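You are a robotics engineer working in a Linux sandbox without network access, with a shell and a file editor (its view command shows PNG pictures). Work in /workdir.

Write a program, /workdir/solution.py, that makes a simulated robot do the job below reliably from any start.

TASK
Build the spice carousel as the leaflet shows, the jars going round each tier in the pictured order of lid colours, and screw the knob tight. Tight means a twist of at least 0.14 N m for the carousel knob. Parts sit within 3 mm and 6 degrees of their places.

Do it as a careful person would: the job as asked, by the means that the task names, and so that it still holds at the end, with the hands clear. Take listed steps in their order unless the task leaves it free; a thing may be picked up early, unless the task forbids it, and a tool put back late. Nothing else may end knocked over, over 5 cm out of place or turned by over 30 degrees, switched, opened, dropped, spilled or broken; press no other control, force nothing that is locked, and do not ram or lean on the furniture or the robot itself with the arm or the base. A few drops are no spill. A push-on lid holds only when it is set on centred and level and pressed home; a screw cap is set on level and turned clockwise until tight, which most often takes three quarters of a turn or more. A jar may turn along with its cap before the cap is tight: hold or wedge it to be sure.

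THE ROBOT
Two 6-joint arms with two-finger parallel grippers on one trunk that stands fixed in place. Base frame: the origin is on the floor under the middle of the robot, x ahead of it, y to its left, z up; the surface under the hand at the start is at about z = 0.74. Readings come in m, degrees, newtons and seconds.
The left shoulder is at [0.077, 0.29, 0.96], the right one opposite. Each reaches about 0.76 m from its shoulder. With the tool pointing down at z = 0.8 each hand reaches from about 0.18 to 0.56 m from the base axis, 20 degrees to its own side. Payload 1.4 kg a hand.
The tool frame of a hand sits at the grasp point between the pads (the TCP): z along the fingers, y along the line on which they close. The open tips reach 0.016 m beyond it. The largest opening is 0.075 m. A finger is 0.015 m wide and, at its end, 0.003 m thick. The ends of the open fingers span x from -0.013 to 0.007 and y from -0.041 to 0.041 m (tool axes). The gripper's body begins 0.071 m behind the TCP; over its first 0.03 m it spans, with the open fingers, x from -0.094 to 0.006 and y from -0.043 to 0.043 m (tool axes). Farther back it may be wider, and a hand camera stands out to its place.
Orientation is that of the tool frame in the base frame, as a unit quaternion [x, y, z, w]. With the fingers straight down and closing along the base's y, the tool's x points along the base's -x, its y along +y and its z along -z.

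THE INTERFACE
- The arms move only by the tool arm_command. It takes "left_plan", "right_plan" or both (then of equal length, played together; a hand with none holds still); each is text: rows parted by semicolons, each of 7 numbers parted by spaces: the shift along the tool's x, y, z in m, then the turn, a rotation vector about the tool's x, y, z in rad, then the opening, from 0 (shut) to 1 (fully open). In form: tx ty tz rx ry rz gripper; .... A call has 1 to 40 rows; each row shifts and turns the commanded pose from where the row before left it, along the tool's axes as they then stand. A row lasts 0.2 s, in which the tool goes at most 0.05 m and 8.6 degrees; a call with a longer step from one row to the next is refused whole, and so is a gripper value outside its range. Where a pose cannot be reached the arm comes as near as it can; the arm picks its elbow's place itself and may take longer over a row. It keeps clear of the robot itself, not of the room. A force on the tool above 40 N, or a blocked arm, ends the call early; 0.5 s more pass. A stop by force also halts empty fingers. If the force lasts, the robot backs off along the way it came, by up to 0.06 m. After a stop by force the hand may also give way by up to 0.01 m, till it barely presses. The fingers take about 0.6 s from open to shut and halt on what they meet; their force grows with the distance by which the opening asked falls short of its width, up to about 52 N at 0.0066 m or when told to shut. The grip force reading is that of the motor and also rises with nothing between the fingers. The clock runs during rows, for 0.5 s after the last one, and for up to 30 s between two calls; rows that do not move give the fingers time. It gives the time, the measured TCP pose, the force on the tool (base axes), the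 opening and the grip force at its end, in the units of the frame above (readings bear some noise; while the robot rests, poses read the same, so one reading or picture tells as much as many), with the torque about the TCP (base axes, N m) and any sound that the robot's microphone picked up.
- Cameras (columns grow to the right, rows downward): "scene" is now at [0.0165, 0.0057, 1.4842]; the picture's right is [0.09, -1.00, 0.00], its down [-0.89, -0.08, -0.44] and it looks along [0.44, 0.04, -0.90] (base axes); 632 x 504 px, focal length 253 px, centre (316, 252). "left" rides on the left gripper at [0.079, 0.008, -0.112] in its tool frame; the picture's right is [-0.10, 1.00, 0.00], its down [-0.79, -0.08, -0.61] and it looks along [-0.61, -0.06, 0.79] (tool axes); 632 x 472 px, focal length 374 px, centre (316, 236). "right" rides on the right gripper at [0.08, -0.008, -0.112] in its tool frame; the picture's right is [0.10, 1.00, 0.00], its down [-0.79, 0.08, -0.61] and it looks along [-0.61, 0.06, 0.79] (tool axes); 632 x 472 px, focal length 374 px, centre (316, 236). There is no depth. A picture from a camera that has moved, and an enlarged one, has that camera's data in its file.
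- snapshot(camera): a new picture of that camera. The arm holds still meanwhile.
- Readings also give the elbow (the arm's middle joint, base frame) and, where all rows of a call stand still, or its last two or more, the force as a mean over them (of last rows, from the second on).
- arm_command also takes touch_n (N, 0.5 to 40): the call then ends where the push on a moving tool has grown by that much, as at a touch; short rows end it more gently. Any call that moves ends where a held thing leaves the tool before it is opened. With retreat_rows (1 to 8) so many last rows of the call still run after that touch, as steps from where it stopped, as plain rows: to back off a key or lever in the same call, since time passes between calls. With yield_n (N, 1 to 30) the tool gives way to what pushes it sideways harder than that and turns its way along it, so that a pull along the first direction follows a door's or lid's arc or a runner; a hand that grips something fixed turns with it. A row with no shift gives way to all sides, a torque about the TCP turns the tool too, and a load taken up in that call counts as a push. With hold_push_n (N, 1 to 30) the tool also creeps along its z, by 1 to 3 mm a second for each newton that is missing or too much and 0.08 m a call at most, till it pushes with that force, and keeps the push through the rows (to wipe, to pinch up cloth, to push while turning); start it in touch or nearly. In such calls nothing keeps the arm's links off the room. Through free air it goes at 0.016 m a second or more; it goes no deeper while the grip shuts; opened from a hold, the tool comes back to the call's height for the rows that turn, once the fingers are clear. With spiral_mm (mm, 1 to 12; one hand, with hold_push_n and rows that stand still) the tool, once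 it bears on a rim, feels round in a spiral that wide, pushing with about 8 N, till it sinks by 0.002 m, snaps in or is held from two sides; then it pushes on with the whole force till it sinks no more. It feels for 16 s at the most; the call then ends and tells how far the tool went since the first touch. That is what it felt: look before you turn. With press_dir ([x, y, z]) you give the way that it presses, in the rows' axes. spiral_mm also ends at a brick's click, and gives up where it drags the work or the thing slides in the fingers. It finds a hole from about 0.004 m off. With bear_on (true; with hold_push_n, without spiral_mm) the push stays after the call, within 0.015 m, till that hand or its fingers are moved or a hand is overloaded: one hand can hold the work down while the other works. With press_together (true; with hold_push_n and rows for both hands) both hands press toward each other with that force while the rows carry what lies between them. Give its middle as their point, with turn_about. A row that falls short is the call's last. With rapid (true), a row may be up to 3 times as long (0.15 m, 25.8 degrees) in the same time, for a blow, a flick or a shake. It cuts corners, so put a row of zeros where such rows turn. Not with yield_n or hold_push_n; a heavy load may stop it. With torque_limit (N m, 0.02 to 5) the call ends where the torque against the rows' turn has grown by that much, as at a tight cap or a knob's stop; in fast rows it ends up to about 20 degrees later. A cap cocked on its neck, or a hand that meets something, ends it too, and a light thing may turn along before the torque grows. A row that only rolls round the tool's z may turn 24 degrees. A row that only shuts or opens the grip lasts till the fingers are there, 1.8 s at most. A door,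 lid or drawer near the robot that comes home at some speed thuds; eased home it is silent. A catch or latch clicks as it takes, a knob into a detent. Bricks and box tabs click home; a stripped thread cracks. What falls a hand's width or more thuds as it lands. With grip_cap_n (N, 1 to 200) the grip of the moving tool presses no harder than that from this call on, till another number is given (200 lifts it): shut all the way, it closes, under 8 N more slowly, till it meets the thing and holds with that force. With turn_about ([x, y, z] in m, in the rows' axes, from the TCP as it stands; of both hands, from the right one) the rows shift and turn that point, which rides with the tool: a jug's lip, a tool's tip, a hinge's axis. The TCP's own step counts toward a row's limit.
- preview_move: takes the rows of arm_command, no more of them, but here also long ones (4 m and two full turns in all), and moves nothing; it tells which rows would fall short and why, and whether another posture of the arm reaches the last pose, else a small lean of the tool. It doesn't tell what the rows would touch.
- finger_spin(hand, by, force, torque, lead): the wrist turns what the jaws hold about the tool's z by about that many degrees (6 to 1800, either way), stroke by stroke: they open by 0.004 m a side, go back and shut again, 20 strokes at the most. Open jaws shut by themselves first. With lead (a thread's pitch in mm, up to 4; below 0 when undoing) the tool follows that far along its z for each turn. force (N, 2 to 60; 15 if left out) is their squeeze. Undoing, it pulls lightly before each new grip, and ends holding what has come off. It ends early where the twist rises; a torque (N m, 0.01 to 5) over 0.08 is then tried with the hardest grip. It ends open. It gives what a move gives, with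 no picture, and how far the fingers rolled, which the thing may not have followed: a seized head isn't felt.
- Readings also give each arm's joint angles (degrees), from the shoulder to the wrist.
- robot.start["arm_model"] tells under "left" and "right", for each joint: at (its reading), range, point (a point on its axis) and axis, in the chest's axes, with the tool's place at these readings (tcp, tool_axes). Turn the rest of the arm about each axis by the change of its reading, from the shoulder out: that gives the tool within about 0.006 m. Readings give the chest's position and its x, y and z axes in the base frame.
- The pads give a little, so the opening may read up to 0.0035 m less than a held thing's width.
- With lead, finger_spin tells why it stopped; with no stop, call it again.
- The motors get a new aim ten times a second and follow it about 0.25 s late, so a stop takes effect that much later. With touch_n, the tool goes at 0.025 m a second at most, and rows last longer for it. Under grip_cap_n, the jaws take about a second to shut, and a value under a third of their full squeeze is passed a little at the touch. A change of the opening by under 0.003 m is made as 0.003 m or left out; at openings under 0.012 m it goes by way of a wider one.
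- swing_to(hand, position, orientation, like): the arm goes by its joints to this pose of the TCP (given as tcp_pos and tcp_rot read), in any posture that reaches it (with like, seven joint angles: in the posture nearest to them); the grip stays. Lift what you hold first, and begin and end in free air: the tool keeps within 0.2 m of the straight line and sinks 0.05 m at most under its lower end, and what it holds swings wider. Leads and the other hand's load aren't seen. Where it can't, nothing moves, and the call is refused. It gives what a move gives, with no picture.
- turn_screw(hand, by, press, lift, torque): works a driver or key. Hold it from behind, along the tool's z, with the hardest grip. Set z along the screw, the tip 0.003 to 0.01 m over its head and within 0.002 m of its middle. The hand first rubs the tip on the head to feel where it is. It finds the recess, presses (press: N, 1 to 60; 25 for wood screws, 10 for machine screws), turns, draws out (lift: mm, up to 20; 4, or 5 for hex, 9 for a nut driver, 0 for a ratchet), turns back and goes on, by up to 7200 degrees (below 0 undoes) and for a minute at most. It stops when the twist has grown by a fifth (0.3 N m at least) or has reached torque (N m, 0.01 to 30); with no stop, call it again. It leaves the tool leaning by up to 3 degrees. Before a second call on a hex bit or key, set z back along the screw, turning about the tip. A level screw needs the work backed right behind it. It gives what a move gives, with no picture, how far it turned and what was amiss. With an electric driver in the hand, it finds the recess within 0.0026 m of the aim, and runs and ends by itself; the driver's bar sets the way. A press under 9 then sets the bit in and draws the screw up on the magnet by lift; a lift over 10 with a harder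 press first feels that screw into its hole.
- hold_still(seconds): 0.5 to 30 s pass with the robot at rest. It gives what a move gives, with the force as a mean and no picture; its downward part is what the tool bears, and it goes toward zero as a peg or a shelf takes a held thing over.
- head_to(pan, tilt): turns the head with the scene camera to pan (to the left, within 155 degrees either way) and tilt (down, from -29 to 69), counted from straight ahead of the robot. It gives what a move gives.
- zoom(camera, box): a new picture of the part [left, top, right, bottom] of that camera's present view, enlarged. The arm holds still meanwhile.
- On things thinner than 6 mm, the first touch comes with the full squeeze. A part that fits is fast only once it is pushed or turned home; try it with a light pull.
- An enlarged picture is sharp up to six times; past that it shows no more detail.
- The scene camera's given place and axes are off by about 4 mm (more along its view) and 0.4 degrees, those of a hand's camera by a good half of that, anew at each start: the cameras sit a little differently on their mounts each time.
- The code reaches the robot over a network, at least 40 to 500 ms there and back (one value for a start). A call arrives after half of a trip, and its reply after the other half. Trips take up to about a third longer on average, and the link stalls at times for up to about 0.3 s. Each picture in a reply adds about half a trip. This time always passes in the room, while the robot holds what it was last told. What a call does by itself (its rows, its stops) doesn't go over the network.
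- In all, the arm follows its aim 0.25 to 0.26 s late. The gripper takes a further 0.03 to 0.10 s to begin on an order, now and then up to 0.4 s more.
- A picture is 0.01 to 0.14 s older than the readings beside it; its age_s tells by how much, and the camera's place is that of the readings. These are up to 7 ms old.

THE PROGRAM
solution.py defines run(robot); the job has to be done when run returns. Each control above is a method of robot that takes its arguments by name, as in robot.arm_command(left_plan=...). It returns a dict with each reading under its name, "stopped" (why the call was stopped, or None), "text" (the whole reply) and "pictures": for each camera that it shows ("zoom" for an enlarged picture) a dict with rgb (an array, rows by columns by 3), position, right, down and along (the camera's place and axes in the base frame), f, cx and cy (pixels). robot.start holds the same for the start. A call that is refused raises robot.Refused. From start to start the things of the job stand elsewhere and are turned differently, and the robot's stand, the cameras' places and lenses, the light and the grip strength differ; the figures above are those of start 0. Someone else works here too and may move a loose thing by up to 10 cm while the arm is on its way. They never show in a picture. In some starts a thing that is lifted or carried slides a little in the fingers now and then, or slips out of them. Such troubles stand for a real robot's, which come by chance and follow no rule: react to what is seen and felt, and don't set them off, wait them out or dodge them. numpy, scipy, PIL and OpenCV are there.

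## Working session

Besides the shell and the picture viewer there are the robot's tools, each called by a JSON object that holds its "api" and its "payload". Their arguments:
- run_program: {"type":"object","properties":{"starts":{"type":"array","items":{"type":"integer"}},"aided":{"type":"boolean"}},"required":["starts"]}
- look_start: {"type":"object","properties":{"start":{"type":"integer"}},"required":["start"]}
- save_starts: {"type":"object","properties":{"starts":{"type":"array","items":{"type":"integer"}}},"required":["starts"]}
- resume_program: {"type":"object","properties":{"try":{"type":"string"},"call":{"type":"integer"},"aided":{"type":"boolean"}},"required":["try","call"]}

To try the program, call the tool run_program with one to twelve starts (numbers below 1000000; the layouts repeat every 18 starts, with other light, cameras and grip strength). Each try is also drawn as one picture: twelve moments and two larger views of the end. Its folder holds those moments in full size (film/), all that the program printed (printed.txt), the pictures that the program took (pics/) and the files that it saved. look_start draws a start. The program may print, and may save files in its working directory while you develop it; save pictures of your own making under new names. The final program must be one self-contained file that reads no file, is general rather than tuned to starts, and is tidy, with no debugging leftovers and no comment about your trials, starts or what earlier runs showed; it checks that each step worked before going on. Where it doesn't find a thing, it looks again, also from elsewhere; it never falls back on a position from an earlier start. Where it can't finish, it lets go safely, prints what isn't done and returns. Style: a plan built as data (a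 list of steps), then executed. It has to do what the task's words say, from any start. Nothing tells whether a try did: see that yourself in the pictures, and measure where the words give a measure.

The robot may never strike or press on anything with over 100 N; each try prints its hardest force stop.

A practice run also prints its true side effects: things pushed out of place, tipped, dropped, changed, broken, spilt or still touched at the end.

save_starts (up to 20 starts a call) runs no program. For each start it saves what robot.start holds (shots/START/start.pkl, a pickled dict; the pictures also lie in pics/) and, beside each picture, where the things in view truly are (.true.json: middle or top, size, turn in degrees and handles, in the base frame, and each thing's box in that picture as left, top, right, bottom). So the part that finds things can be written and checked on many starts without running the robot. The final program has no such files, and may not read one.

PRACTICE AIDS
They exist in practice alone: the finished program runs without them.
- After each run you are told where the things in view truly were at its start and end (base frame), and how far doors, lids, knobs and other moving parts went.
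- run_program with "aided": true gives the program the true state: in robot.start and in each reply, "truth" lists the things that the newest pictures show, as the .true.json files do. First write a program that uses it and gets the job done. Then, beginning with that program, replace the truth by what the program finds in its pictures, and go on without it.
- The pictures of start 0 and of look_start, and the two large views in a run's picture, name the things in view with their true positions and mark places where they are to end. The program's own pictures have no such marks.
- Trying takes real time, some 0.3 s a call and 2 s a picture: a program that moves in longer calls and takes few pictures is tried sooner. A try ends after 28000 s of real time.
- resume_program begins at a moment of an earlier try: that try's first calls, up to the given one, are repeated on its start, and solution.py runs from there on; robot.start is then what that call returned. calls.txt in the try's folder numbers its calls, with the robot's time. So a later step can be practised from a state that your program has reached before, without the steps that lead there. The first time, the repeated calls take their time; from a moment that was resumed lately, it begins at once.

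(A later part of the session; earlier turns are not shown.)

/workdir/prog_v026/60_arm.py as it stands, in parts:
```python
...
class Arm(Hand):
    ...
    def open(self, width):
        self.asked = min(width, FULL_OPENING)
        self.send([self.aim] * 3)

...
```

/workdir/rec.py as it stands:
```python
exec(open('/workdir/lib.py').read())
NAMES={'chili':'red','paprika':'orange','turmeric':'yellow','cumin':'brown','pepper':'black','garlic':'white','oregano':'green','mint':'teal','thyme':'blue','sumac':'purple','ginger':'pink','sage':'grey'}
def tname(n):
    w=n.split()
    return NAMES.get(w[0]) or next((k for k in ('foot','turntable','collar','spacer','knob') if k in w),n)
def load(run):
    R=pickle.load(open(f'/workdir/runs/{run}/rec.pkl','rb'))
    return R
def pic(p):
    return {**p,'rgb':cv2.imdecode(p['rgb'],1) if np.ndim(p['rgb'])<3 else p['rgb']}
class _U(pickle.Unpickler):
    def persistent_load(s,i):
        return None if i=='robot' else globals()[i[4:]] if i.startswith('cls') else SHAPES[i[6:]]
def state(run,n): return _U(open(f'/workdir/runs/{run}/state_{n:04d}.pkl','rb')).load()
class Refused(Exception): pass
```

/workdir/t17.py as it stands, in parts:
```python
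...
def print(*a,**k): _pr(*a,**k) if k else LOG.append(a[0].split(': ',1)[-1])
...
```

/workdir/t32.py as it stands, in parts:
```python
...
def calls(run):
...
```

{"api": "run_program", "payload": {"starts": [100,101,102,103,104,105,106,107,108,109,110,117]}}

```text
start 100: the program ran to its end; ended at 1547 s after 702 calls; force stops 0; side effects: none; picture: runs/027_start100/film.png
truly, at the start (base frame, m): carousel foot middle [0.493, -0.137, 0.834], turned 174.0 degrees; jar turntable middle [0.564, 0.384, 0.76], turned -142.0 degrees; brass collar middle [0.285, 0.006, 0.746], turned 91.0 degrees; jar turntable middle [0.498, -0.543, 0.76], turned -25.0 degrees; brass collar middle [0.28, -0.144, 0.746], turned -86.0 degrees; spacer tube middle [0.274, -0.214, 0.765], turned 110.0 degrees; chili jar middle [0.257, 0.204, 0.774], turned -125.0 degrees; paprika jar middle [0.49, -0.264, 0.774], turned -22.0 degrees; turmeric jar middle [0.361, -0.123, 0.774], turned -47.0 degrees; cumin jar middle [0.36, -0.206, 0.774], turned -99.0 degrees; pepper jar middle [0.396, -0.278, 0.774], turned -111.0 degrees; garlic jar middle [0.419, 0.031, 0.774], turned -56.0 degrees; oregano jar middle [0.593, -0.37, 0.774], turned 77.0 degrees; mint jar middle [0.414, 0.11, 0.774], turned 30.0 degrees; thyme jar middle [0.367, -0.048, 0.774], turned 148.0 degrees; sumac jar middle [0.314, 0.084, 0.774], turned -40.0 degrees
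truly, at the end (base frame, m): carousel foot middle [0.493, -0.137, 0.834], turned 174.0 degrees; jar turntable middle [0.494, -0.137, 0.88], turned 160.0 degrees; brass collar middle [0.494, -0.137, 0.906], turned 55.0 degrees; jar turntable middle [0.493, -0.137, 0.79], turned 19.0 degrees; chili jar middle [0.474, -0.083, 0.809], turned -116.0 degrees; paprika jar middle [0.437, -0.126, 0.809], turned 168.0 degrees; turmeric jar middle [0.456, -0.179, 0.809], turned -67.0 degrees; oregano jar middle [0.532, -0.18, 0.899], turned 48.0 degrees; mint jar middle [0.551, -0.127, 0.899], turned 1.0 degrees; thyme jar middle [0.514, -0.083, 0.899], turned 148.0 degrees; sumac jar middle [0.458, -0.094, 0.899], turned -54.0 degrees; ginger jar middle [0.438, -0.148, 0.899], turned -140.0 degrees; sage jar middle [0.475, -0.19, 0.899], turned -149.0 degrees; carousel knob middle [0.493, -0.137, 0.942], turned -88.0 degrees
load grey: the grey part has been moved
load grey: the right arm was stopped: stopped in row 7 (right hand): the held thing left the tool; the commanded pose is now the measured one
The carousel is built and its knob is tight.

start 101: the program ran to its end; ended at 1367 s after 638 calls; force stops 0; side effects: none; picture: runs/027_start101/film.png
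truly, at the start (base frame, m): carousel foot middle [0.382, 0.049, 0.834], turned -96.0 degrees; jar turntable middle [0.332, 0.496, 0.76], turned 22.0 degrees; brass collar middle [0.22, 0.144, 0.746], turned -33.0 degrees; jar turntable middle [0.358, -0.428, 0.76], turned -84.0 degrees; brass collar middle [0.359, 0.178, 0.746], turned 58.0 degrees; spacer tube middle [0.193, 0.094, 0.765], turned -66.0 degrees; chili jar middle [0.588, 0.223, 0.774], turned -171.0 degrees; paprika jar middle [0.502, 0.131, 0.774], turned 176.0 degrees; turmeric jar middle [0.339, 0.254, 0.774], turned -159.0 degrees; cumin jar middle [0.352, -0.226, 0.774], turned -2.0 degrees; pepper jar middle [0.442, -0.246, 0.774], turned 123.0 degrees; garlic jar middle [0.486, 0.232, 0.774], turned 125.0 degrees; oregano jar middle [0.442, -0.156, 0.774], turned 87.0 degrees; mint jar middle [0.364, -0.125, 0.774], turned 178.0 degrees; thyme jar middle [0.28, -0.085, 0.774], turned 157.0 degrees; sumac jar middle [0.284, 0.189, 0.774], turned -77.0 degrees
truly, at the end (base frame, m): jar turntable middle [0.382, 0.049, 0.79], turned -61.0 degrees; brass collar middle [0.382, 0.049, 0.906], turned -74.0 degrees; jar turntable middle [0.382, 0.049, 0.88], turned -11.0 degrees; turmeric jar middle [0.333, 0.078, 0.809], turned -177.0 degrees; cumin jar middle [0.332, 0.022, 0.809], turned 150.0 degrees; pepper jar middle [0.382, -0.007, 0.809], turned 162.0 degrees; oregano jar middle [0.425, 0.012, 0.899], turned 157.0 degrees; mint jar middle [0.437, 0.067, 0.899], turned -142.0 degrees; thyme jar middle [0.394, 0.104, 0.899], turned -94.0 degrees; sumac jar middle [0.34, 0.086, 0.899], turned -79.0 degrees; ginger jar middle [0.329, 0.032, 0.899], turned -41.0 degrees; sage jar middle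 [0.371, -0.006, 0.899], turned -104.0 degrees; carousel knob middle [0.382, 0.049, 0.942], turned 163.0 degrees
The carousel is built and its knob is tight.

start 102: the program ran to its end; ended at 1564 s after 711 calls; force stops 0; side effects: none; picture: runs/027_start102/film.png
truly, at the start (base frame, m): carousel foot middle [0.426, 0.05, 0.834], turned -96.0 degrees; jar turntable middle [0.427, 0.426, 0.76], turned -76.0 degrees; brass collar middle [0.499, 0.249, 0.746], turned -95.0 degrees; jar turntable middle [0.581, -0.389, 0.76], turned 51.0 degrees; brass collar middle [0.332, -0.106, 0.746], turned 65.0 degrees; spacer tube middle [0.235, -0.131, 0.765], turned -158.0 degrees; chili jar middle [0.281, 0.17, 0.774], turned -47.0 degrees; paprika jar middle [0.564, 0.026, 0.774], turned 145.0 degrees; turmeric jar middle [0.287, 0.015, 0.774], turned 65.0 degrees; cumin jar middle [0.354, -0.324, 0.774], turned 69.0 degrees; pepper jar middle [0.389, -0.1, 0.774], turned 7.0 degrees; garlic jar middle [0.433, 0.204, 0.774], turned 42.0 degrees; oregano jar middle [0.339, -0.219, 0.774], turned -135.0 degrees; mint jar middle [0.554, 0.169, 0.774], turned 75.0 degrees; thyme jar middle [0.454, -0.078, 0.774], turned -160.0 degrees; sumac jar middle [0.44, 0.272, 0.774], turned -169.0 degrees
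truly, at the end (base frame, m): jar turntable middle [0.426, 0.05, 0.79], turned -127.0 degrees; brass collar middle [0.426, 0.05, 0.906], turned 87.0 degrees; jar turntable middle [0.426, 0.05, 0.88], turned 104.0 degrees; chili jar middle [0.381, 0.084, 0.809], turned -36.0 degrees; paprika jar middle [0.374, 0.028, 0.809], turned 44.0 degrees; turmeric jar middle [0.419, -0.006, 0.809], turned 55.0 degrees; oregano jar middle [0.412, -0.004, 0.899], turned -114.0 degrees; mint jar middle [0.468, 0.009, 0.899], turned 86.0 degrees; thyme jar middle [0.482, 0.065, 0.899], turned 128.0 degrees; sumac jar middle [0.441, 0.104, 0.899], turned 131.0 degrees; ginger jar middle [0.387, 0.09, 0.899], turned 99.0 degrees; sage jar middle [0.372, 0.037, 0.899], turned 119.0 degrees; carousel knob middle [0.426, 0.05, 0.942], turned -70.0 degrees
load brown: the brown part has been moved
thread collar: the left arm was stopped: stopped in row 7 (left hand): the held thing left the tool; the commanded pose is now the measured one
load teal: the left arm was stopped: stopped in row 6 (left hand): the held thing left the tool; the commanded pose is now the measured one
The carousel is built and its knob is tight.

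start 103: the program ran to its end; ended at 1794 s after 863 calls; force stops 0; side effects: none; picture: runs/027_start103/film.png
truly, at the start (base frame, m): carousel foot middle [0.539, -0.075, 0.834], turned 6.0 degrees; jar turntable middle [0.598, 0.292, 0.76], turned 137.0 degrees; brass collar middle [0.378, -0.237, 0.746], turned -40.0 degrees; jar turntable middle [0.385, -0.436, 0.76], turned -96.0 degrees; brass collar middle [0.55, 0.043, 0.746], turned 160.0 degrees; spacer tube middle [0.351, 0.131, 0.765], turned -41.0 degrees; chili jar middle [0.371, 0.074, 0.774], turned -168.0 degrees; paprika jar middle [0.576, -0.401, 0.774], turned 69.0 degrees; turmeric jar middle [0.515, 0.123, 0.774], turned 153.0 degrees; cumin jar middle [0.392, -0.089, 0.774], turned -102.0 degrees; pepper jar middle [0.623, -0.326, 0.774], turned 103.0 degrees; garlic jar middle [0.304, 0.245, 0.774], turned 66.0 degrees; oregano jar middle [0.534, -0.313, 0.774], turned 99.0 degrees; mint jar middle [0.375, -0.148, 0.774], turned 0.0 degrees; thyme jar middle [0.439, -0.236, 0.774], turned -74.0 degrees; sumac jar middle [0.555, -0.23, 0.774], turned -141.0 degrees
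truly, at the end (base frame, m): carousel foot middle [0.539, -0.075, 0.834], turned 6.0 degrees; jar turntable middle [0.539, -0.076, 0.79], turned -169.0 degrees; brass collar middle [0.539, -0.076, 0.906], turned -140.0 degrees; jar turntable middle [0.539, -0.076, 0.88], turned 179.0 degrees; chili jar middle [0.497, -0.112, 0.809], turned 176.0 degrees; pepper jar middle [0.529, -0.019, 0.809], turned 114.0 degrees; garlic jar middle [0.486, -0.058, 0.809], turned 146.0 degrees; oregano jar middle [0.492, -0.046, 0.899], turned 120.0 degrees; mint jar middle [0.489, -0.105, 0.899], turned 61.0 degrees; thyme jar middle [0.539, -0.132, 0.899], turned 129.0 degrees; sumac jar middle [0.588, -0.104, 0.899], turned 35.0 degrees; ginger jar middle [0.588, -0.049, 0.899], turned -137.0 degrees; sage jar middle [0.54, -0.02, 0.899], turned -75.0 degrees; carousel knob middle [0.539, -0.075, 0.942], turned 98.0 degrees
thread turntable: the left arm was stopped: stopped in row 10 (left hand): the held thing left the tool; the commanded pose is now the measured one
thread knob: the left arm was stopped: stopped in row 9 (left hand): the held thing left the tool; the commanded pose is now the measured one
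The carousel is built and its knob is tight.

start 104: the program ran to its end; ended at 1371 s after 617 calls; force stops 0; side effects: none; picture: runs/027_start104/film.png
truly, at the start (base frame, m): carousel foot middle [0.369, -0.044, 0.834], turned -92.0 degrees; jar turntable middle [0.316, 0.412, 0.76], turned 3.0 degrees; brass collar middle [0.238, 0.155, 0.746], turned 145.0 degrees; jar turntable middle [0.479, -0.405, 0.76], turned -89.0 degrees; brass collar middle [0.304, -0.402, 0.746], turned -67.0 degrees; spacer tube middle [0.313, 0.123, 0.765], turned 132.0 degrees; chili jar middle [0.336, 0.183, 0.774], turned -96.0 degrees; paprika jar middle [0.414, 0.102, 0.774], turned -124.0 degrees; turmeric jar middle [0.491, -0.14, 0.774], turned -127.0 degrees; cumin jar middle [0.497, -0.046, 0.774], turned 23.0 degrees; pepper jar middle [0.455, -0.217, 0.774], turned -19.0 degrees; garlic jar middle [0.215, 0.09, 0.774], turned -172.0 degrees; oregano jar middle [0.301, -0.196, 0.774], turned 109.0 degrees; mint jar middle [0.232, -0.137, 0.774], turned 142.0 degrees; thyme jar middle [0.228, -0.065, 0.774], turned 83.0 degrees; sumac jar middle [0.313, 0.25, 0.774], turned 158.0 degrees
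truly, at the end (base frame, m): carousel foot middle [0.369, -0.044, 0.834], turned -93.0 degrees; jar turntable middle [0.369, -0.044, 0.88], turned -101.0 degrees; jar turntable middle [0.369, -0.044, 0.79], turned -43.0 degrees; brass collar middle [0.369, -0.044, 0.906], turned 19.0 degrees; chili jar middle [0.314, -0.032, 0.809], turned -56.0 degrees; paprika jar middle [0.33, -0.087, 0.809], turned 88.0 degrees; garlic jar middle [0.353, 0.011, 0.809], turned -115.0 degrees; oregano jar middle [0.333, -0.087, 0.899], turned 80.0 degrees; mint jar middle [0.388, -0.097, 0.899], turned 92.0 degrees; thyme jar middle [0.426, -0.055, 0.899], turned 83.0 degrees; sumac jar middle [0.407, -0.002, 0.899], turned 7.0 degrees; ginger jar middle [0.35, 0.009, 0.899], turned 116.0 degrees; sage jar middle [0.314, -0.033, 0.899], turned -141.0 degrees; carousel knob middle [0.369, -0.044, 0.942], turned -104.0 degrees
load purple: the left arm was stopped: stopped in row 8 (left hand): the held thing left the tool; the commanded pose is now the measured one
The carousel is built and its knob is tight.

start 105: the program ran to its end; ended at 1535 s after 629 calls; force stops 0; side effects: none; picture: runs/027_start105/film.png
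truly, at the start (base frame, m): carousel foot middle [0.429, 0.038, 0.834], turned -87.0 degrees; jar turntable middle [0.479, 0.421, 0.76], turned -12.0 degrees; brass collar middle [0.242, 0.128, 0.746], turned -103.0 degrees; jar turntable middle [0.442, -0.438, 0.76], turned -1.0 degrees; brass collar middle [0.431, 0.221, 0.746], turned -46.0 degrees; spacer tube middle [0.237, -0.192, 0.765], turned -70.0 degrees; chili jar middle [0.25, 0.013, 0.774], turned 47.0 degrees; paprika jar middle [0.283, -0.258, 0.774], turned -61.0 degrees; turmeric jar middle [0.302, 0.127, 0.774], turned -29.0 degrees; cumin jar middle [0.248, -0.134, 0.774], turned -12.0 degrees; pepper jar middle [0.425, -0.126, 0.774], turned -50.0 degrees; garlic jar middle [0.559, 0.075, 0.774], turned -173.0 degrees; oregano jar middle [0.354, -0.086, 0.774], turned -119.0 degrees; mint jar middle [0.553, 0.153, 0.774], turned 25.0 degrees; thyme jar middle [0.503, -0.122, 0.774], turned 102.0 degrees; sumac jar middle [0.292, 0.299, 0.774], turned -23.0 degrees
truly, at the end (base frame, m): jar turntable middle [0.429, 0.038, 0.79], turned -59.0 degrees; brass collar middle [0.43, 0.038, 0.906], turned -74.0 degrees; jar turntable middle [0.43, 0.038, 0.88], turned 58.0 degrees; paprika jar middle [0.378, 0.067, 0.809], turned 49.0 degrees; turmeric jar middle [0.381, 0.008, 0.809], turned 29.0 degrees; cumin jar middle [0.431, -0.018, 0.809], turned -32.0 degrees; oregano jar middle [0.429, -0.018, 0.899], turned -89.0 degrees; mint jar middle [0.479, 0.008, 0.899], turned 14.0 degrees; thyme jar middle [0.481, 0.065, 0.899], turned 120.0 degrees; sumac jar middle [0.432, 0.096, 0.899], turned 33.0 degrees; ginger jar middle [0.382, 0.067, 0.899], turned -45.0 degrees; sage jar middle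 [0.381, 0.011, 0.899], turned -123.0 degrees; carousel knob middle [0.429, 0.038, 0.942], turned -169.0 degrees
thread collar: the collar part has been moved
The carousel is built and its knob is tight.

start 106: the program ran to its end; ended at 1552 s after 724 calls; force stops 0; side effects: none; picture: runs/027_start106/film.png
truly, at the start (base frame, m): carousel foot middle [0.419, -0.069, 0.834], turned -180.0 degrees; jar turntable middle [0.472, 0.414, 0.76], turned 167.0 degrees; brass collar middle [0.243, 0.138, 0.746], turned -118.0 degrees; jar turntable middle [0.476, -0.469, 0.76], turned -12.0 degrees; brass collar middle [0.268, -0.09, 0.746], turned -130.0 degrees; spacer tube middle [0.473, 0.167, 0.765], turned -178.0 degrees; chili jar middle [0.576, 0.255, 0.774], turned -24.0 degrees; paprika jar middle [0.519, -0.21, 0.774], turned 91.0 degrees; turmeric jar middle [0.373, 0.053, 0.774], turned -116.0 degrees; cumin jar middle [0.278, -0.214, 0.774], turned -83.0 degrees; pepper jar middle [0.375, -0.286, 0.774], turned -158.0 degrees; garlic jar middle [0.567, 0.023, 0.774], turned 59.0 degrees; oregano jar middle [0.27, -0.342, 0.774], turned -62.0 degrees; mint jar middle [0.428, 0.249, 0.774], turned -132.0 degrees; thyme jar middle [0.443, -0.247, 0.774], turned -88.0 degrees; sumac jar middle [0.407, 0.164, 0.774], turned 4.0 degrees
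truly, at the end (base frame, m): jar turntable middle [0.42, -0.069, 0.88], turned 93.0 degrees; brass collar middle [0.42, -0.069, 0.906], turned 179.0 degrees; jar turntable middle [0.419, -0.069, 0.79], turned 37.0 degrees; paprika jar middle [0.384, -0.023, 0.809], turned -179.0 degrees; turmeric jar middle [0.363, -0.077, 0.809], turned -98.0 degrees; oregano jar middle [0.45, -0.117, 0.899], turned 79.0 degrees; mint jar middle [0.477, -0.067, 0.899], turned -130.0 degrees; thyme jar middle [0.447, -0.018, 0.899], turned -56.0 degrees; sumac jar middle [0.389, -0.022, 0.899], turned -70.0 degrees; ginger jar middle [0.362, -0.071, 0.899], turned 40.0 degrees; sage jar middle [0.394, -0.119, 0.899], turned 148.0 degrees; carousel knob middle [0.419, -0.069, 0.942], turned -81.0 degrees
load yellow: the left arm was stopped: stopped in row 7 (left hand): the held thing left the tool; the commanded pose is now the measured one
thread knob: the left arm was stopped: stopped in row 11 (left hand): the held thing left the tool; the commanded pose is now the measured one
thread knob: the left arm was stopped: stopped in row 8 (left hand): the held thing left the tool; the commanded pose is now the measured one
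thread knob: the hand does not come to its place
The carousel is built and its knob is tight.

start 107: the program ran to its end; ended at 1500 s after 668 calls; force stops 0; side effects: none; picture: runs/027_start107/film.png
truly, at the start (base frame, m): carousel foot middle [0.349, 0.002, 0.834], turned -88.0 degrees; jar turntable middle [0.312, 0.401, 0.76], turned 14.0 degrees; brass collar middle [0.198, -0.24, 0.746], turned -44.0 degrees; jar turntable middle [0.426, -0.442, 0.76], turned 79.0 degrees; brass collar middle [0.227, 0.035, 0.746], turned 83.0 degrees; spacer tube middle [0.479, 0.008, 0.765], turned -14.0 degrees; chili jar middle [0.285, 0.219, 0.774], turned -95.0 degrees; paprika jar middle [0.511, -0.142, 0.774], turned -65.0 degrees; turmeric jar middle [0.206, 0.137, 0.774], turned -38.0 degrees; cumin jar middle [0.329, -0.153, 0.774], turned -11.0 degrees; pepper jar middle [0.487, -0.264, 0.774], turned 120.0 degrees; garlic jar middle [0.394, 0.149, 0.774], turned 23.0 degrees; oregano jar middle [0.21, -0.059, 0.774], turned -149.0 degrees; mint jar middle [0.393, 0.233, 0.774], turned 91.0 degrees; thyme jar middle [0.408, -0.175, 0.774], turned 1.0 degrees; sumac jar middle [0.504, 0.092, 0.774], turned -4.0 degrees
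truly, at the end (base frame, m): jar turntable middle [0.348, 0.003, 0.79], turned -76.0 degrees; brass collar middle [0.349, 0.002, 0.906], turned -103.0 degrees; jar turntable middle [0.349, 0.002, 0.88], turned 141.0 degrees; paprika jar middle [0.309, 0.045, 0.809], turned 16.0 degrees; turmeric jar middle [0.293, -0.01, 0.809], turned 122.0 degrees; cumin jar middle [0.333, -0.051, 0.809], turned -12.0 degrees; oregano jar middle [0.314, -0.041, 0.899], turned 111.0 degrees; mint jar middle [0.369, -0.053, 0.899], turned 11.0 degrees; thyme jar middle [0.406, -0.006, 0.899], turned -29.0 degrees; sumac jar middle [0.385, 0.046, 0.899], turned 48.0 degrees; ginger jar middle [0.329, 0.054, 0.899], turned -94.0 degrees; sage jar middle [0.294, 0.011, 0.899], turned -54.0 degrees; carousel knob middle [0.349, 0.003, 0.942], turned 158.0 degrees
load orange: the right arm was stopped: stopped in row 6 (right hand): the held thing left the tool; the commanded pose is now the measured one
The carousel is built and its knob is tight.

start 108: the program ran to its end; ended at 726 s after 360 calls; force stops 0; side effects: none; picture: runs/027_start108/film.png
truly, at the start (base frame, m): carousel foot middle [0.38, -0.02, 0.834], turned -90.0 degrees; jar turntable middle [0.374, 0.418, 0.76], turned 56.0 degrees; brass collar middle [0.242, 0.02, 0.746], turned 66.0 degrees; jar turntable middle [0.371, -0.383, 0.76], turned -89.0 degrees; brass collar middle [0.329, -0.216, 0.746], turned -115.0 degrees; spacer tube middle [0.307, -0.131, 0.765], turned 77.0 degrees; chili jar middle [0.462, 0.107, 0.774], turned -83.0 degrees; paprika jar middle [0.402, -0.195, 0.774], turned -13.0 degrees; turmeric jar middle [0.203, 0.199, 0.774], turned -167.0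 degrees; cumin jar middle [0.252, -0.238, 0.774], turned 90.0 degrees; pepper jar middle [0.549, -0.243, 0.774], turned 37.0 degrees; garlic jar middle [0.387, 0.234, 0.774], turned -83.0 degrees; oregano jar middle [0.5, -0.166, 0.774], turned 14.0 degrees; mint jar middle [0.528, 0.042, 0.774], turned -103.0 degrees; thyme jar middle [0.542, -0.022, 0.774], turned -164.0 degrees; sumac jar middle [0.308, 0.185, 0.774], turned 95.0 degrees
truly, at the end (base frame, m): carousel foot middle [0.38, -0.02, 0.834], turned -90.0 degrees; jar turntable middle [0.38, -0.02, 0.88], turned 0.0 degrees; jar turntable middle [0.38, -0.02, 0.79], turned -33.0 degrees; brass collar middle [0.38, -0.02, 0.906], turned -104.0 degrees; spacer tube middle [0.38, -0.02, 0.835], turned 57.0 degrees; chili jar middle [0.355, 0.03, 0.809], turned -129.0 degrees; paprika jar middle [0.322, -0.016, 0.809], turned 109.0 degrees; turmeric jar middle [0.348, -0.069, 0.809], turned 34.0 degrees; garlic jar middle [0.41, 0.027, 0.809], turned -117.0 degrees; oregano jar middle [0.5, -0.166, 0.774], turned 14.0 degrees; mint jar middle [0.528, 0.042, 0.774], turned -103.0 degrees; thyme jar middle [0.542, -0.022, 0.774], turned -164.0 degrees; sumac jar middle [0.308, 0.185, 0.774], turned 95.0 degrees; ginger jar middle [0.395, 0.169, 0.774], turned -151.0 degrees; sage jar middle [0.251, 0.088, 0.774], turned -166.0 degrees; carousel knob middle [0.384, 0.072, 0.755], turned -85.0 degrees
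thread knob: the left arm was stopped: stopped in row 3 (left hand): the held thing left the tool; the commanded pose is now the measured one
thread knob: there is no grip on the knob part
thread knob: there is no grip on the knob part
thread knob: there is no grip on the knob part
thread knob: there is no grip on the knob part
thread knob: there is no grip on the knob part
thread knob: there is no grip on the knob part
thread knob: there is no grip on the knob part
Giving up: 8 attempts failed
Not done: thread knob; tighten knob; load grey; load pink; load purple; load blue; load teal; load green; inspect upper tier

start 109: the program ran to its end; ended at 2388 s after 1308 calls; force stops 0; side effects: none; picture: runs/027_start109/film.png
truly, at the start (base frame, m): carousel foot middle [0.348, -0.006, 0.834], turned -93.0 degrees; jar turntable middle [0.468, 0.435, 0.76], turned -74.0 degrees; brass collar middle [0.268, 0.201, 0.746], turned -71.0 degrees; jar turntable middle [0.394, -0.387, 0.76], turned -69.0 degrees; brass collar middle [0.266, 0.13, 0.746], turned -100.0 degrees; spacer tube middle [0.358, 0.169, 0.765], turned 48.0 degrees; chili jar middle [0.195, 0.031, 0.774], turned -75.0 degrees; paprika jar middle [0.487, -0.053, 0.774], turned 133.0 degrees; turmeric jar middle [0.518, 0.111, 0.774], turned 148.0 degrees; cumin jar middle [0.392, -0.128, 0.774], turned 96.0 degrees; pepper jar middle [0.211, -0.061, 0.774], turned -158.0 degrees; garlic jar middle [0.223, 0.271, 0.774], turned 21.0 degrees; oregano jar middle [0.296, -0.146, 0.774], turned -93.0 degrees; mint jar middle [0.366, 0.252, 0.774], turned -8.0 degrees; thyme jar middle [0.301, -0.225, 0.774], turned -7.0 degrees; sumac jar middle [0.296, 0.413, 0.774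], turned -140.0 degrees
truly, at the end (base frame, m): jar turntable middle [0.348, -0.006, 0.88], turned -138.0 degrees; brass collar middle [0.348, -0.007, 0.906], turned -60.0 degrees; jar turntable middle [0.348, -0.007, 0.79], turned -12.0 degrees; chili jar middle [0.293, -0.025, 0.809], turned 124.0 degrees; paprika jar middle [0.337, -0.063, 0.809], turned 91.0 degrees; garlic jar middle [0.305, 0.03, 0.809], turned -104.0 degrees; oregano jar middle [0.331, -0.06, 0.899], turned -132.0 degrees; mint jar middle [0.386, -0.05, 0.899], turned -66.0 degrees; thyme jar middle [0.405, 0.005, 0.899], turned -15.0 degrees; sumac jar middle [0.366, 0.048, 0.899], turned -79.0 degrees; ginger jar middle [0.311, 0.035, 0.899], turned -42.0 degrees; sage jar middle [0.293, -0.017, 0.899], turned 31.0 degrees; carousel knob middle [0.348, -0.007, 0.942], turned -167.0 degrees
thread knob: the right arm was stopped: stopped in row 6 (right hand): the held thing left the tool; the commanded pose is now the measured one
tighten knob: the knob turns without getting tight
load purple: the left arm was stopped: stopped in row 9 (left hand): the held thing left the tool; the commanded pose is now the measured one
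The carousel is built and its knob is tight.

start 110: the program ran to its end; ended at 1632 s after 764 calls; force stops 0; side effects: none; picture: runs/027_start110/film.png
truly, at the start (base frame, m): carousel foot middle [0.514, -0.059, 0.834], turned -92.0 degrees; jar turntable middle [0.651, 0.358, 0.76], turned -13.0 degrees; brass collar middle [0.406, -0.31, 0.746], turned 32.0 degrees; jar turntable middle [0.632, -0.516, 0.76], turned 55.0 degrees; brass collar middle [0.383, -0.078, 0.746], turned 76.0 degrees; spacer tube middle [0.523, -0.185, 0.765], turned -114.0 degrees; chili jar middle [0.692, 0.194, 0.774], turned 152.0 degrees; paprika jar middle [0.644, -0.039, 0.774], turned 26.0 degrees; turmeric jar middle [0.337, 0.09, 0.774], turned 30.0 degrees; cumin jar middle [0.536, -0.25, 0.774], turned 160.0 degrees; pepper jar middle [0.661, -0.165, 0.774], turned -48.0 degrees; garlic jar middle [0.458, 0.203, 0.774], turned -99.0 degrees; oregano jar middle [0.494, -0.332, 0.774], turned -105.0 degrees; mint jar middle [0.612, 0.096, 0.774], turned -49.0 degrees; thyme jar middle [0.415, -0.435, 0.774], turned 50.0 degrees; sumac jar middle [0.445, 0.091, 0.774], turned -126.0 degrees
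truly, at the end (base frame, m): carousel foot middle [0.514, -0.059, 0.834], turned -92.0 degrees; jar turntable middle [0.513, -0.059, 0.79], turned -53.0 degrees; brass collar middle [0.514, -0.059, 0.906], turned 141.0 degrees; jar turntable middle [0.514, -0.059, 0.88], turned 179.0 degrees; chili jar middle [0.507, -0.003, 0.809], turned 73.0 degrees; paprika jar middle [0.461, -0.037, 0.809], turned 44.0 degrees; turmeric jar middle [0.469, -0.093, 0.809], turned 69.0 degrees; oregano jar middle [0.565, -0.031, 0.899], turned -61.0 degrees; mint jar middle [0.516, -0.003, 0.899], turned -99.0 degrees; thyme jar middle [0.465, -0.028, 0.899], turned -152.0 degrees; sumac jar middle [0.465, -0.086, 0.899], turned -102.0 degrees; ginger jar middle [0.513, -0.115, 0.899], turned 171.0 degrees; sage jar middle [0.563, -0.087, 0.899], turned -178.0 degrees; carousel knob middle [0.514, -0.059, 0.942], turned 180.0 degrees
The carousel is built and its knob is tight.

start 117: the program ran to its end; ended at 1345 s after 597 calls; force stops 0; side effects: none; picture: runs/027_start117/film.png
truly, at the start (base frame, m): carousel foot middle [0.377, -0.076, 0.834], turned -90.0 degrees; jar turntable middle [0.379, 0.358, 0.76], turned -83.0 degrees; brass collar middle [0.184, 0.061, 0.746], turned 37.0 degrees; jar turntable middle [0.383, -0.432, 0.76], turned 4.0 degrees; brass collar middle [0.323, -0.189, 0.746], turned -97.0 degrees; spacer tube middle [0.488, 0.038, 0.765], turned 76.0 degrees; chili jar middle [0.331, 0.127, 0.774], turned 5.0 degrees; paprika jar middle [0.249, -0.192, 0.774], turned 71.0 degrees; turmeric jar middle [0.346, 0.054, 0.774], turned -66.0 degrees; cumin jar middle [0.532, -0.229, 0.774], turned 19.0 degrees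; pepper jar middle [0.298, -0.276, 0.774], turned 42.0 degrees; garlic jar middle [0.518, -0.089, 0.774], turned -158.0 degrees; oregano jar middle [0.229, -0.422, 0.774], turned -140.0 degrees; mint jar middle [0.204, -0.014, 0.774], turned -141.0 degrees; thyme jar middle [0.385, -0.234, 0.774], turned 174.0 degrees; sumac jar middle [0.261, 0.134, 0.774], turned 86.0 degrees
truly, at the end (base frame, m): jar turntable middle [0.377, -0.076, 0.88], turned -142.0 degrees; brass collar middle [0.377, -0.076, 0.906], turned -136.0 degrees; jar turntable middle [0.376, -0.075, 0.79], turned 69.0 degrees; chili jar middle [0.367, -0.018, 0.809], turned 73.0 degrees; paprika jar middle [0.323, -0.054, 0.809], turned 152.0 degrees; turmeric jar middle [0.333, -0.111, 0.809], turned -114.0 degrees; oregano jar middle [0.356, -0.13, 0.899], turned 152.0 degrees; mint jar middle [0.413, -0.122, 0.899], turned 149.0 degrees; thyme jar middle [0.435, -0.068, 0.899], turned 162.0 degrees; sumac jar middle [0.399, -0.022, 0.899], turned 53.0 degrees; ginger jar middle [0.342, -0.032, 0.899], turned -75.0 degrees; sage jar middle [0.322, -0.083, 0.899], turned -160.0 degrees; carousel knob middle [0.377, -0.075, 0.942], turned -160.0 degrees
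load black: the black part has been moved
The carousel is built and its knob is tight.
```

```bash
cd /workdir && cp solution.py solution_v027.py && cp -r prog prog_v027 2>/dev/null; ls runs/027_start108 runs/027_start108/film; ls runs/027_start108/pics | tail -8; tail -5 runs/027_start108/calls.txt | cut -c1-250; echo; wc -l runs/027_start109/calls.txt; grep -n torque_limit runs/027_start109/calls.txt | head -3 | cut -c1-400; grep -c torque_limit runs/027_start*/calls.txt
```

```text
runs/027_start108:
calls.txt
film
film.png
pics
printed.txt
solution.py

runs/027_start108/film:
00_0s.png
01_39s.png
02_67s.png
03_105s.png
04_136s.png
05_177s.png
06_224s.png
07_286s.png
08_376s.png
09_477s.png
10_591s.png
11_726s.png
399_zoom.json
399_zoom.png
400_zoom.json
400_zoom.png
401_zoom.json
401_zoom.png
402_zoom.json
402_zoom.png
356 724.2 s zoom
357 724.5 s zoom
358 724.8 s zoom
359 725.1 s zoom
360 725.4 s zoom

1308 runs/027_start109/calls.txt
runs/027_start100/calls.txt:0
runs/027_start101/calls.txt:0
runs/027_start102/calls.txt:0
runs/027_start103/calls.txt:0
runs/027_start104/calls.txt:0
runs/027_start105/calls.txt:0
runs/027_start106/calls.txt:0
runs/027_start107/calls.txt:0
runs/027_start108/calls.txt:0
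runs/027_start109/calls.txt:0
runs/027_start110/calls.txt:0
runs/027_start117/calls.txt:0
```

View /workdir/runs/027_start108/film.png

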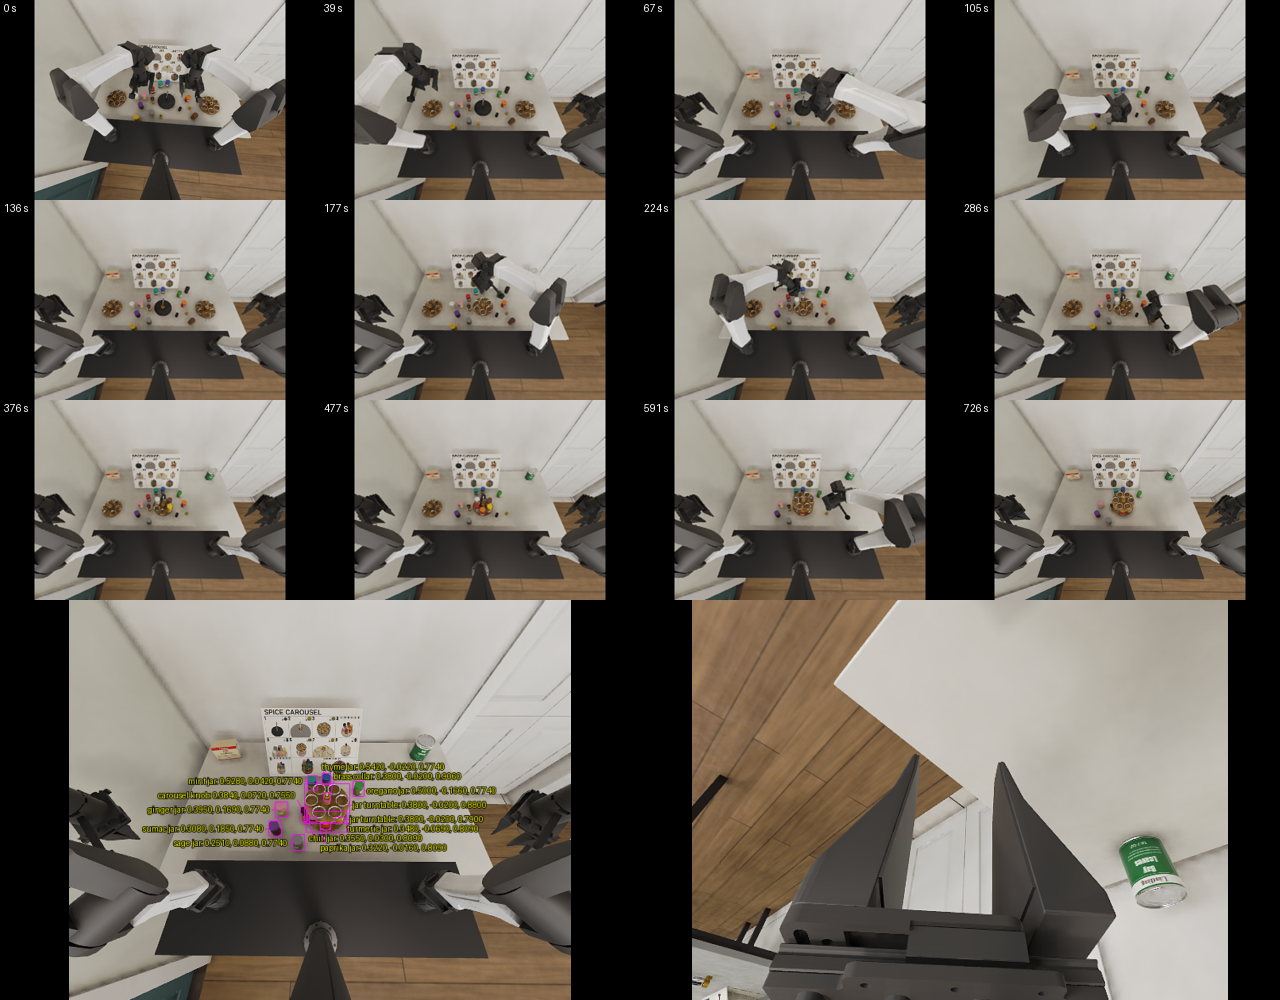

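```bash
cd /workdir && python - <<'E'
L=[l.split() for l in open('runs/027_start109/calls.txt')]
s=''.join({'arm_command':'a','snapshot':'S','zoom':'z','swing_to':'w','head_to':'h'}.get(l[3],'?') for l in L)
for i in range(330,1160,100): print(i+1,L[i][1],s[i:i+100])
E
for r in 026_start91 025_start73; do grep -n "torque_limit" runs/$r/dev.txt | cut -c1-200 | awk 'NR<=2||NR>=16'; echo; done; ls runs/027_start109/pics | sed -n '330,340p'; cat t61.py
```

```text
331 709.6 zaSaawaaawzzzzzzzzawSzaSaaSzawSaSaaaSawSzaSaaSzawSaSzwaSzaaaaSzawSaSaawaaSaaaaSaawaaSaaaaSaaaaSaawaa
431 923.5 SaaaaSaawaaSaaaaSaawaaSaaaaSaaaaSaaaaSaaaaSaawaaSaawaaSaaaaSaaaaSaaaaSaaaaSaawaaSaaaaSaawaaSaaaaSaaw
531 1220.0 aaSaawaaSaawaaSaaaaSaawaaSaawaaSaawaaSaawaaSaawaaSaawaaSaawaaSaawaaSaawaaSaawaaSaawaaSaawaaSaawaaSaa
631 1378.1 waaSaawaaSaawaaSaawaaSaawaaSaawaaSaawaaSaawaaSaawaaSaawaaSaawaaSaawaaSaawaaSaawaaSaawaaSaawaaSaawaaS
731 1515.1 aawaaSaawaaSaawaaSaawaaSaawaaSaawaaSaawaaSaawaaSaawaaSaawaaSaawaaSaawaaSaawaaSaawaaSaawaaSaawaaSaawa
831 1650.1 aSaawaaSaawaaSaawaaSaawaaSaawaaSaawaaSaawaaSaawaaSaawaaSaawaaSaawaaSaawaaSaawaaSaawaaSaawaaaawSaSaaw
931 1788.4 aaSaawaaSaawaaSaawaaSaawaaSaawaaSaawaaSaawaaSaawaaSaawaaSaawaaSaawaaSaawaaSaawaaSaawaaSaawaaSaawaaSa
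1031 1926.3 awaaSaawaaSaawaaSaawaaSaawaaSaawaaSaawaaSaawaaSaawaaSaawaaSaawaaSaawaaSaawaaSaawaaSaawaaSaawaaSaawaa
1131 2063.1 SaawaaSzawSzaSaaSzawSaSwaSwaSaaaSawawSzaSaaSzawSaSwaSaaaSawSzaSaawaaawzzzzzzzzawSzaSaaSzawSaSwaSaaaS
738:#440 843.4s arm_command {'right_plan': 28, 'torque_limit': 0.22} F[-2.6, -2.0, 0.3] T[-0.06, 0.46, -0.08] w31.7 g26 {'stopped': 'stopped in row 7 (right hand): the torque grew by the amount asked;
746:#446 853.1s arm_command {'right_plan': 28, 'torque_limit': 0.22} F[-2.0, -2.0, 0.1] T[-0.08, 0.36, -0.11] w31.7 g27 {'stopped': 'stopped in row 7 (right hand): the torque grew by the amount asked;
858:#520 1089.9s arm_command {'right_plan': 28, 'torque_limit': 0.22} F[-1.0, -0.9, 0.2] T[-0.02, 0.05, 0.04] w31.7 g27 
866:#525 1109.2s arm_command {'right_plan': 28, 'torque_limit': 0.22} F[0.1, 0.7, 0.0] T[0.0, 0.06, 0.05] w31.9 g27 
874:#530 1128.5s arm_command {'right_plan': 28, 'torque_limit': 0.22} F[-0.6, 0.3, -0.1] T[0.03, 0.06, 0.02] w31.9 g26 
882:#535 1148.4s arm_command {'right_plan': 28, 'torque_limit': 0.22} F[-0.5, -0.4, -0.6] T[-0.05, 0.06, 0.08] w31.5 g26 
890:#540 1166.8s arm_command {'right_plan': 28, 'torque_limit': 0.22} F[-0.5, -0.4, -0.3] T[0.09, 0.02, 0.02] w31.9 g26 
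898:#545 1186.0s arm_command {'right_plan': 28, 'torque_limit': 0.22} F[-0.3, -1.7, -0.1] T[-0.05, 0.05, 0.07] w31.7 g27 
911:#553 1211.3s arm_command {'right_plan': 28, 'torque_limit': 0.22} F[-0.7, -1.8, 0.2] T[-0.08, 0.01, 0.1] w31.9 g26 
919:#558 1224.1s arm_command {'right_plan': 27, 'torque_limit': 0.22} F[-1.0, -1.5, -0.3] T[0.04, 0.08, -0.13] w31.7 g27 {'stopped': 'stopped in row 6 (right hand): the torque grew by the amount asked
927:#564 1232.6s arm_command {'right_plan': 28, 'torque_limit': 0.22} F[-3.7, -1.8, 0.7] T[-0.07, 0.21, -0.11] w31.7 g31 {'stopped': 'stopped in row 4 (right hand): the torque grew by the amount asked
935:#570 1249.4s arm_command {'right_plan': 28, 'torque_limit': 0.22} F[2.0, -0.4, 0.3] T[-0.07, -0.05, 0.29] w30.2 g32 
943:#575 1260.6s arm_command {'right_plan': 28, 'torque_limit': 0.22} F[-3.1, -1.7, 1.1] T[0.0, 0.0, -0.04] w31.5 g30 {'stopped': 'stopped in row 3 (right hand): the torque grew by the amount asked; t
951:#581 1268.5s arm_command {'right_plan': 28, 'torque_limit': 0.22} F[-3.6, -1.5, -0.4] T[0.03, 0.1, -0.18] w31.5 g26 {'stopped': 'stopped in row 4 (right hand): the torque grew by the amount asked;
959:#587 1276.6s arm_command {'right_plan': 28, 'torque_limit': 0.22} F[-4.2, -1.5, -0.1] T[-0.01, 0.04, -0.18] w31.5 g26 {'stopped': 'stopped in row 4 (right hand): the torque grew by the amount aske

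733:#415 902.2s arm_command {'right_plan': 28, 'torque_limit': 0.22} F[-0.7, -1.9, -0.5] T[-0.12, -0.01, 0.03] w31.9 g26 
741:#420 915.4s arm_command {'right_plan': 28, 'torque_limit': 0.22} F[-2.3, -1.5, 0.5] T[0.18, 0.1, -0.1] w31.9 g27 {'stopped': 'stopped in row 7 (right hand): the torque grew by the amount asked; th
853:#501 1089.0s arm_command {'right_plan': 27, 'torque_limit': 0.22} F[-2.7, -1.9, 0.3] T[0.12, 0.18, -0.13] w31.9 g27 {'stopped': 'stopped in row 7 (right hand): the torque grew by the amount asked;
861:#507 1106.6s arm_command {'right_plan': 27, 'torque_limit': 0.22} F[0.6, 1.3, 1.1] T[-0.05, 0.05, 0.05] w31.9 g27 
869:#512 1120.1s arm_command {'right_plan': 28, 'torque_limit': 0.22} F[-2.7, -1.0, 0.2] T[0.04, 0.33, -0.1] w31.9 g26 {'stopped': 'stopped in row 7 (right hand): the torque grew by the amount asked; 
877:#518 1129.8s arm_command {'right_plan': 28, 'torque_limit': 0.22} F[-3.1, -0.6, 0.4] T[-0.01, 0.45, -0.07] w31.9 g26 {'stopped': 'stopped in row 4 (right hand): the torque grew by the amount asked
885:#524 1140.5s arm_command {'right_plan': 28, 'torque_limit': 0.22} F[-2.8, -2.2, 0.1] T[0.22, 0.24, -0.06] w31.9 g26 {'stopped': 'stopped in row 7 (right hand): the torque grew by the amount asked;
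893:#530 1151.3s arm_command {'right_plan': 27, 'torque_limit': 0.22} F[-2.4, -1.9, -0.6] T[0.05, 0.29, -0.11] w31.9 g26 {'stopped': 'stopped in row 7 (right hand): the torque grew by the amount asked
901:#536 1162.2s arm_command {'right_plan': 28, 'torque_limit': 0.22} F[-2.4, -1.1, 0.2] T[0.04, 0.29, -0.08] w31.6 g26 {'stopped': 'stopped in row 7 (right hand): the torque grew by the amount asked;
909:#542 1172.1s arm_command {'right_plan': 28, 'torque_limit': 0.22} F[-3.1, -2.5, 0.6] T[0.0, 0.34, -0.11] w31.6 g26 {'stopped': 'stopped in row 4 (right hand): the torque grew by the amount asked; 
917:#548 1182.5s arm_command {'right_plan': 28, 'torque_limit': 0.22} F[-2.5, -2.3, 0.7] T[0.1, 0.32, -0.06] w31.9 g27 {'stopped': 'stopped in row 7 (right hand): the torque grew by the amount asked; 
925:#554 1193.0s arm_command {'right_plan': 28, 'torque_limit': 0.22} F[-3.2, -2.3, 0.8] T[0.12, 0.3, -0.11] w31.9 g26 {'stopped': 'stopped in row 7 (right hand): the torque grew by the amount asked; 
933:#560 1209.5s arm_command {'right_plan': 28, 'torque_limit': 0.22} F[1.4, 2.1, 1.5] T[-0.11, 0.08, 0.03] w31.9 g26 
941:#565 1228.8s arm_command {'right_plan': 28, 'torque_limit': 0.22} F[-0.3, 0.8, -0.2] T[-0.15, 0.05, 0.02] w31.6 g26 
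949:#570 1242.1s arm_command {'right_plan': 28, 'torque_limit': 0.22} F[-3.8, -1.4, -0.1] T[0.09, 0.32, -0.09] w31.9 g26 {'stopped': 'stopped in row 7 (right hand): the torque grew by the amount asked
957:#576 1259.4s arm_command {'right_plan': 27, 'torque_limit': 0.22} F[0.1, 1.7, -0.6] T[-0.09, 0.08, 0.05] w31.9 g27 
965:#581 1271.9s arm_command {'right_plan': 28, 'torque_limit': 0.22} F[-2.7, 0.0, 0.3] T[-0.15, 0.32, -0.08] w31.9 g26 {'stopped': 'stopped in row 3 (right hand): the torque grew by the amount asked;
973:#587 1282.1s arm_command {'right_plan': 28, 'torque_limit': 0.22} F[-3.2, -1.8, -1.6] T[0.07, 0.27, -0.09] w31.9 g26 {'stopped': 'stopped in row 7 (right hand): the torque grew by the amount asked
981:#593 1301.0s arm_command {'right_plan': 28, 'torque_limit': 0.22} F[-0.3, -2.0, -0.4] T[-0.12, 0.07, 0.07] w31.9 g26 
989:#598 1314.2s arm_command {'right_plan': 28, 'torque_limit': 0.22} F[-2.3, -1.6, 0.6] T[0.06, 0.35, -0.14] w31.9 g26 {'stopped': 'stopped in row 7 (right hand): the torque grew by the amount asked;
997:#604 1324.9s arm_command {'right_plan': 28, 'torque_limit': 0.22} F[-1.4, -1.4, -0.9] T[-0.06, 0.49, -0.12] w31.9 g27 {'stopped': 'stopped in row 6 (right hand): the torque grew by the amount aske
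1005:#610 1334.7s arm_command {'right_plan': 28, 'torque_limit': 0.22} F[-2.5, -0.9, -0.3] T[-0.06, 0.38, -0.09] w31.9 g26 {'stopped': 'stopped in row 4 (right hand): the torque grew by the amount ask
1013:#616 1352.6s arm_command {'right_plan': 28, 'torque_limit': 0.22} F[1.6, 1.3, 0.4] T[-0.1, 0.06, 0.07] w31.9 g27 
1021:#621 1372.1s arm_command {'right_plan': 28, 'torque_limit': 0.22} F[-0.2, 0.1, -0.3] T[-0.05, 0.08, 0.02] w31.9 g26 
1029:#626 1391.9s arm_command {'right_plan': 28, 'torque_limit': 0.22} F[-0.4, 0.7, 0.2] T[-0.14, 0.01, 0.03] w31.6 g26 
1037:#631 1411.8s arm_command {'right_plan': 28, 'torque_limit': 0.22} F[-0.8, -0.3, -0.3] T[-0.11, 0.06, 0.05] w31.6 g26 
1045:#636 1430.7s arm_command {'right_plan': 28, 'torque_limit': 0.22} F[-1.0, 1.1, -0.4] T[-0.23, 0.13, -0.02] w31.9 g28 
1053:#641 1447.5s arm_command {'right_plan': 28, 'torque_limit': 0.22} F[-2.1, -0.6, 1.0] T[0.11, 0.0, -0.2] w31.6 g27 {'stopped': 'stopped in row 14 (right hand): the torque grew by the amount asked;
1061:#647 1458.6s arm_command {'right_plan': 28, 'torque_limit': 0.22} F[-5.0, -1.6, -0.6] T[0.14, -0.15, -0.3] w31.9 g27 {'stopped': 'stopped in row 4 (right hand): the torque grew by the amount aske

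164_right.png
165_zoom.json
165_zoom.png
167_right.json
167_right.png
170_right.json
170_right.png
171_zoom.json
171_zoom.png
175_right.json
175_right.png
exec(open('rec.py').read())
for run in sys.argv[1:]:
    R=load(run);print(run);prev=None;tot=0;rows=[]
    for n,name,k,r in R:
        if 'torque_limit' in k:
            h='left' if 'left_plan' in k else 'right'
            f=lambda r:Rotation.from_quat(r[h+'_tcp_rot'])
            d=(f(r)*f(prev).inv()).as_rotvec()/DEG;tot-=d[2]
            T=r.get('truth') 
            rows.append('  #%d %s turn %s total %.2f T0 %s T %s F %s %s'%(n,h[0],d.round(0),tot/360,prev[h+'_torque'],r[h+'_torque'],r[h+'_wrist_force'],(r['stopped'] or '')[11:17]))
        if 'left_tcp_rot' in r: prev=r
    print(*[x for i,x in enumerate(rows) if 'row' in x or i==len(rows)-1],sep='\n')
```

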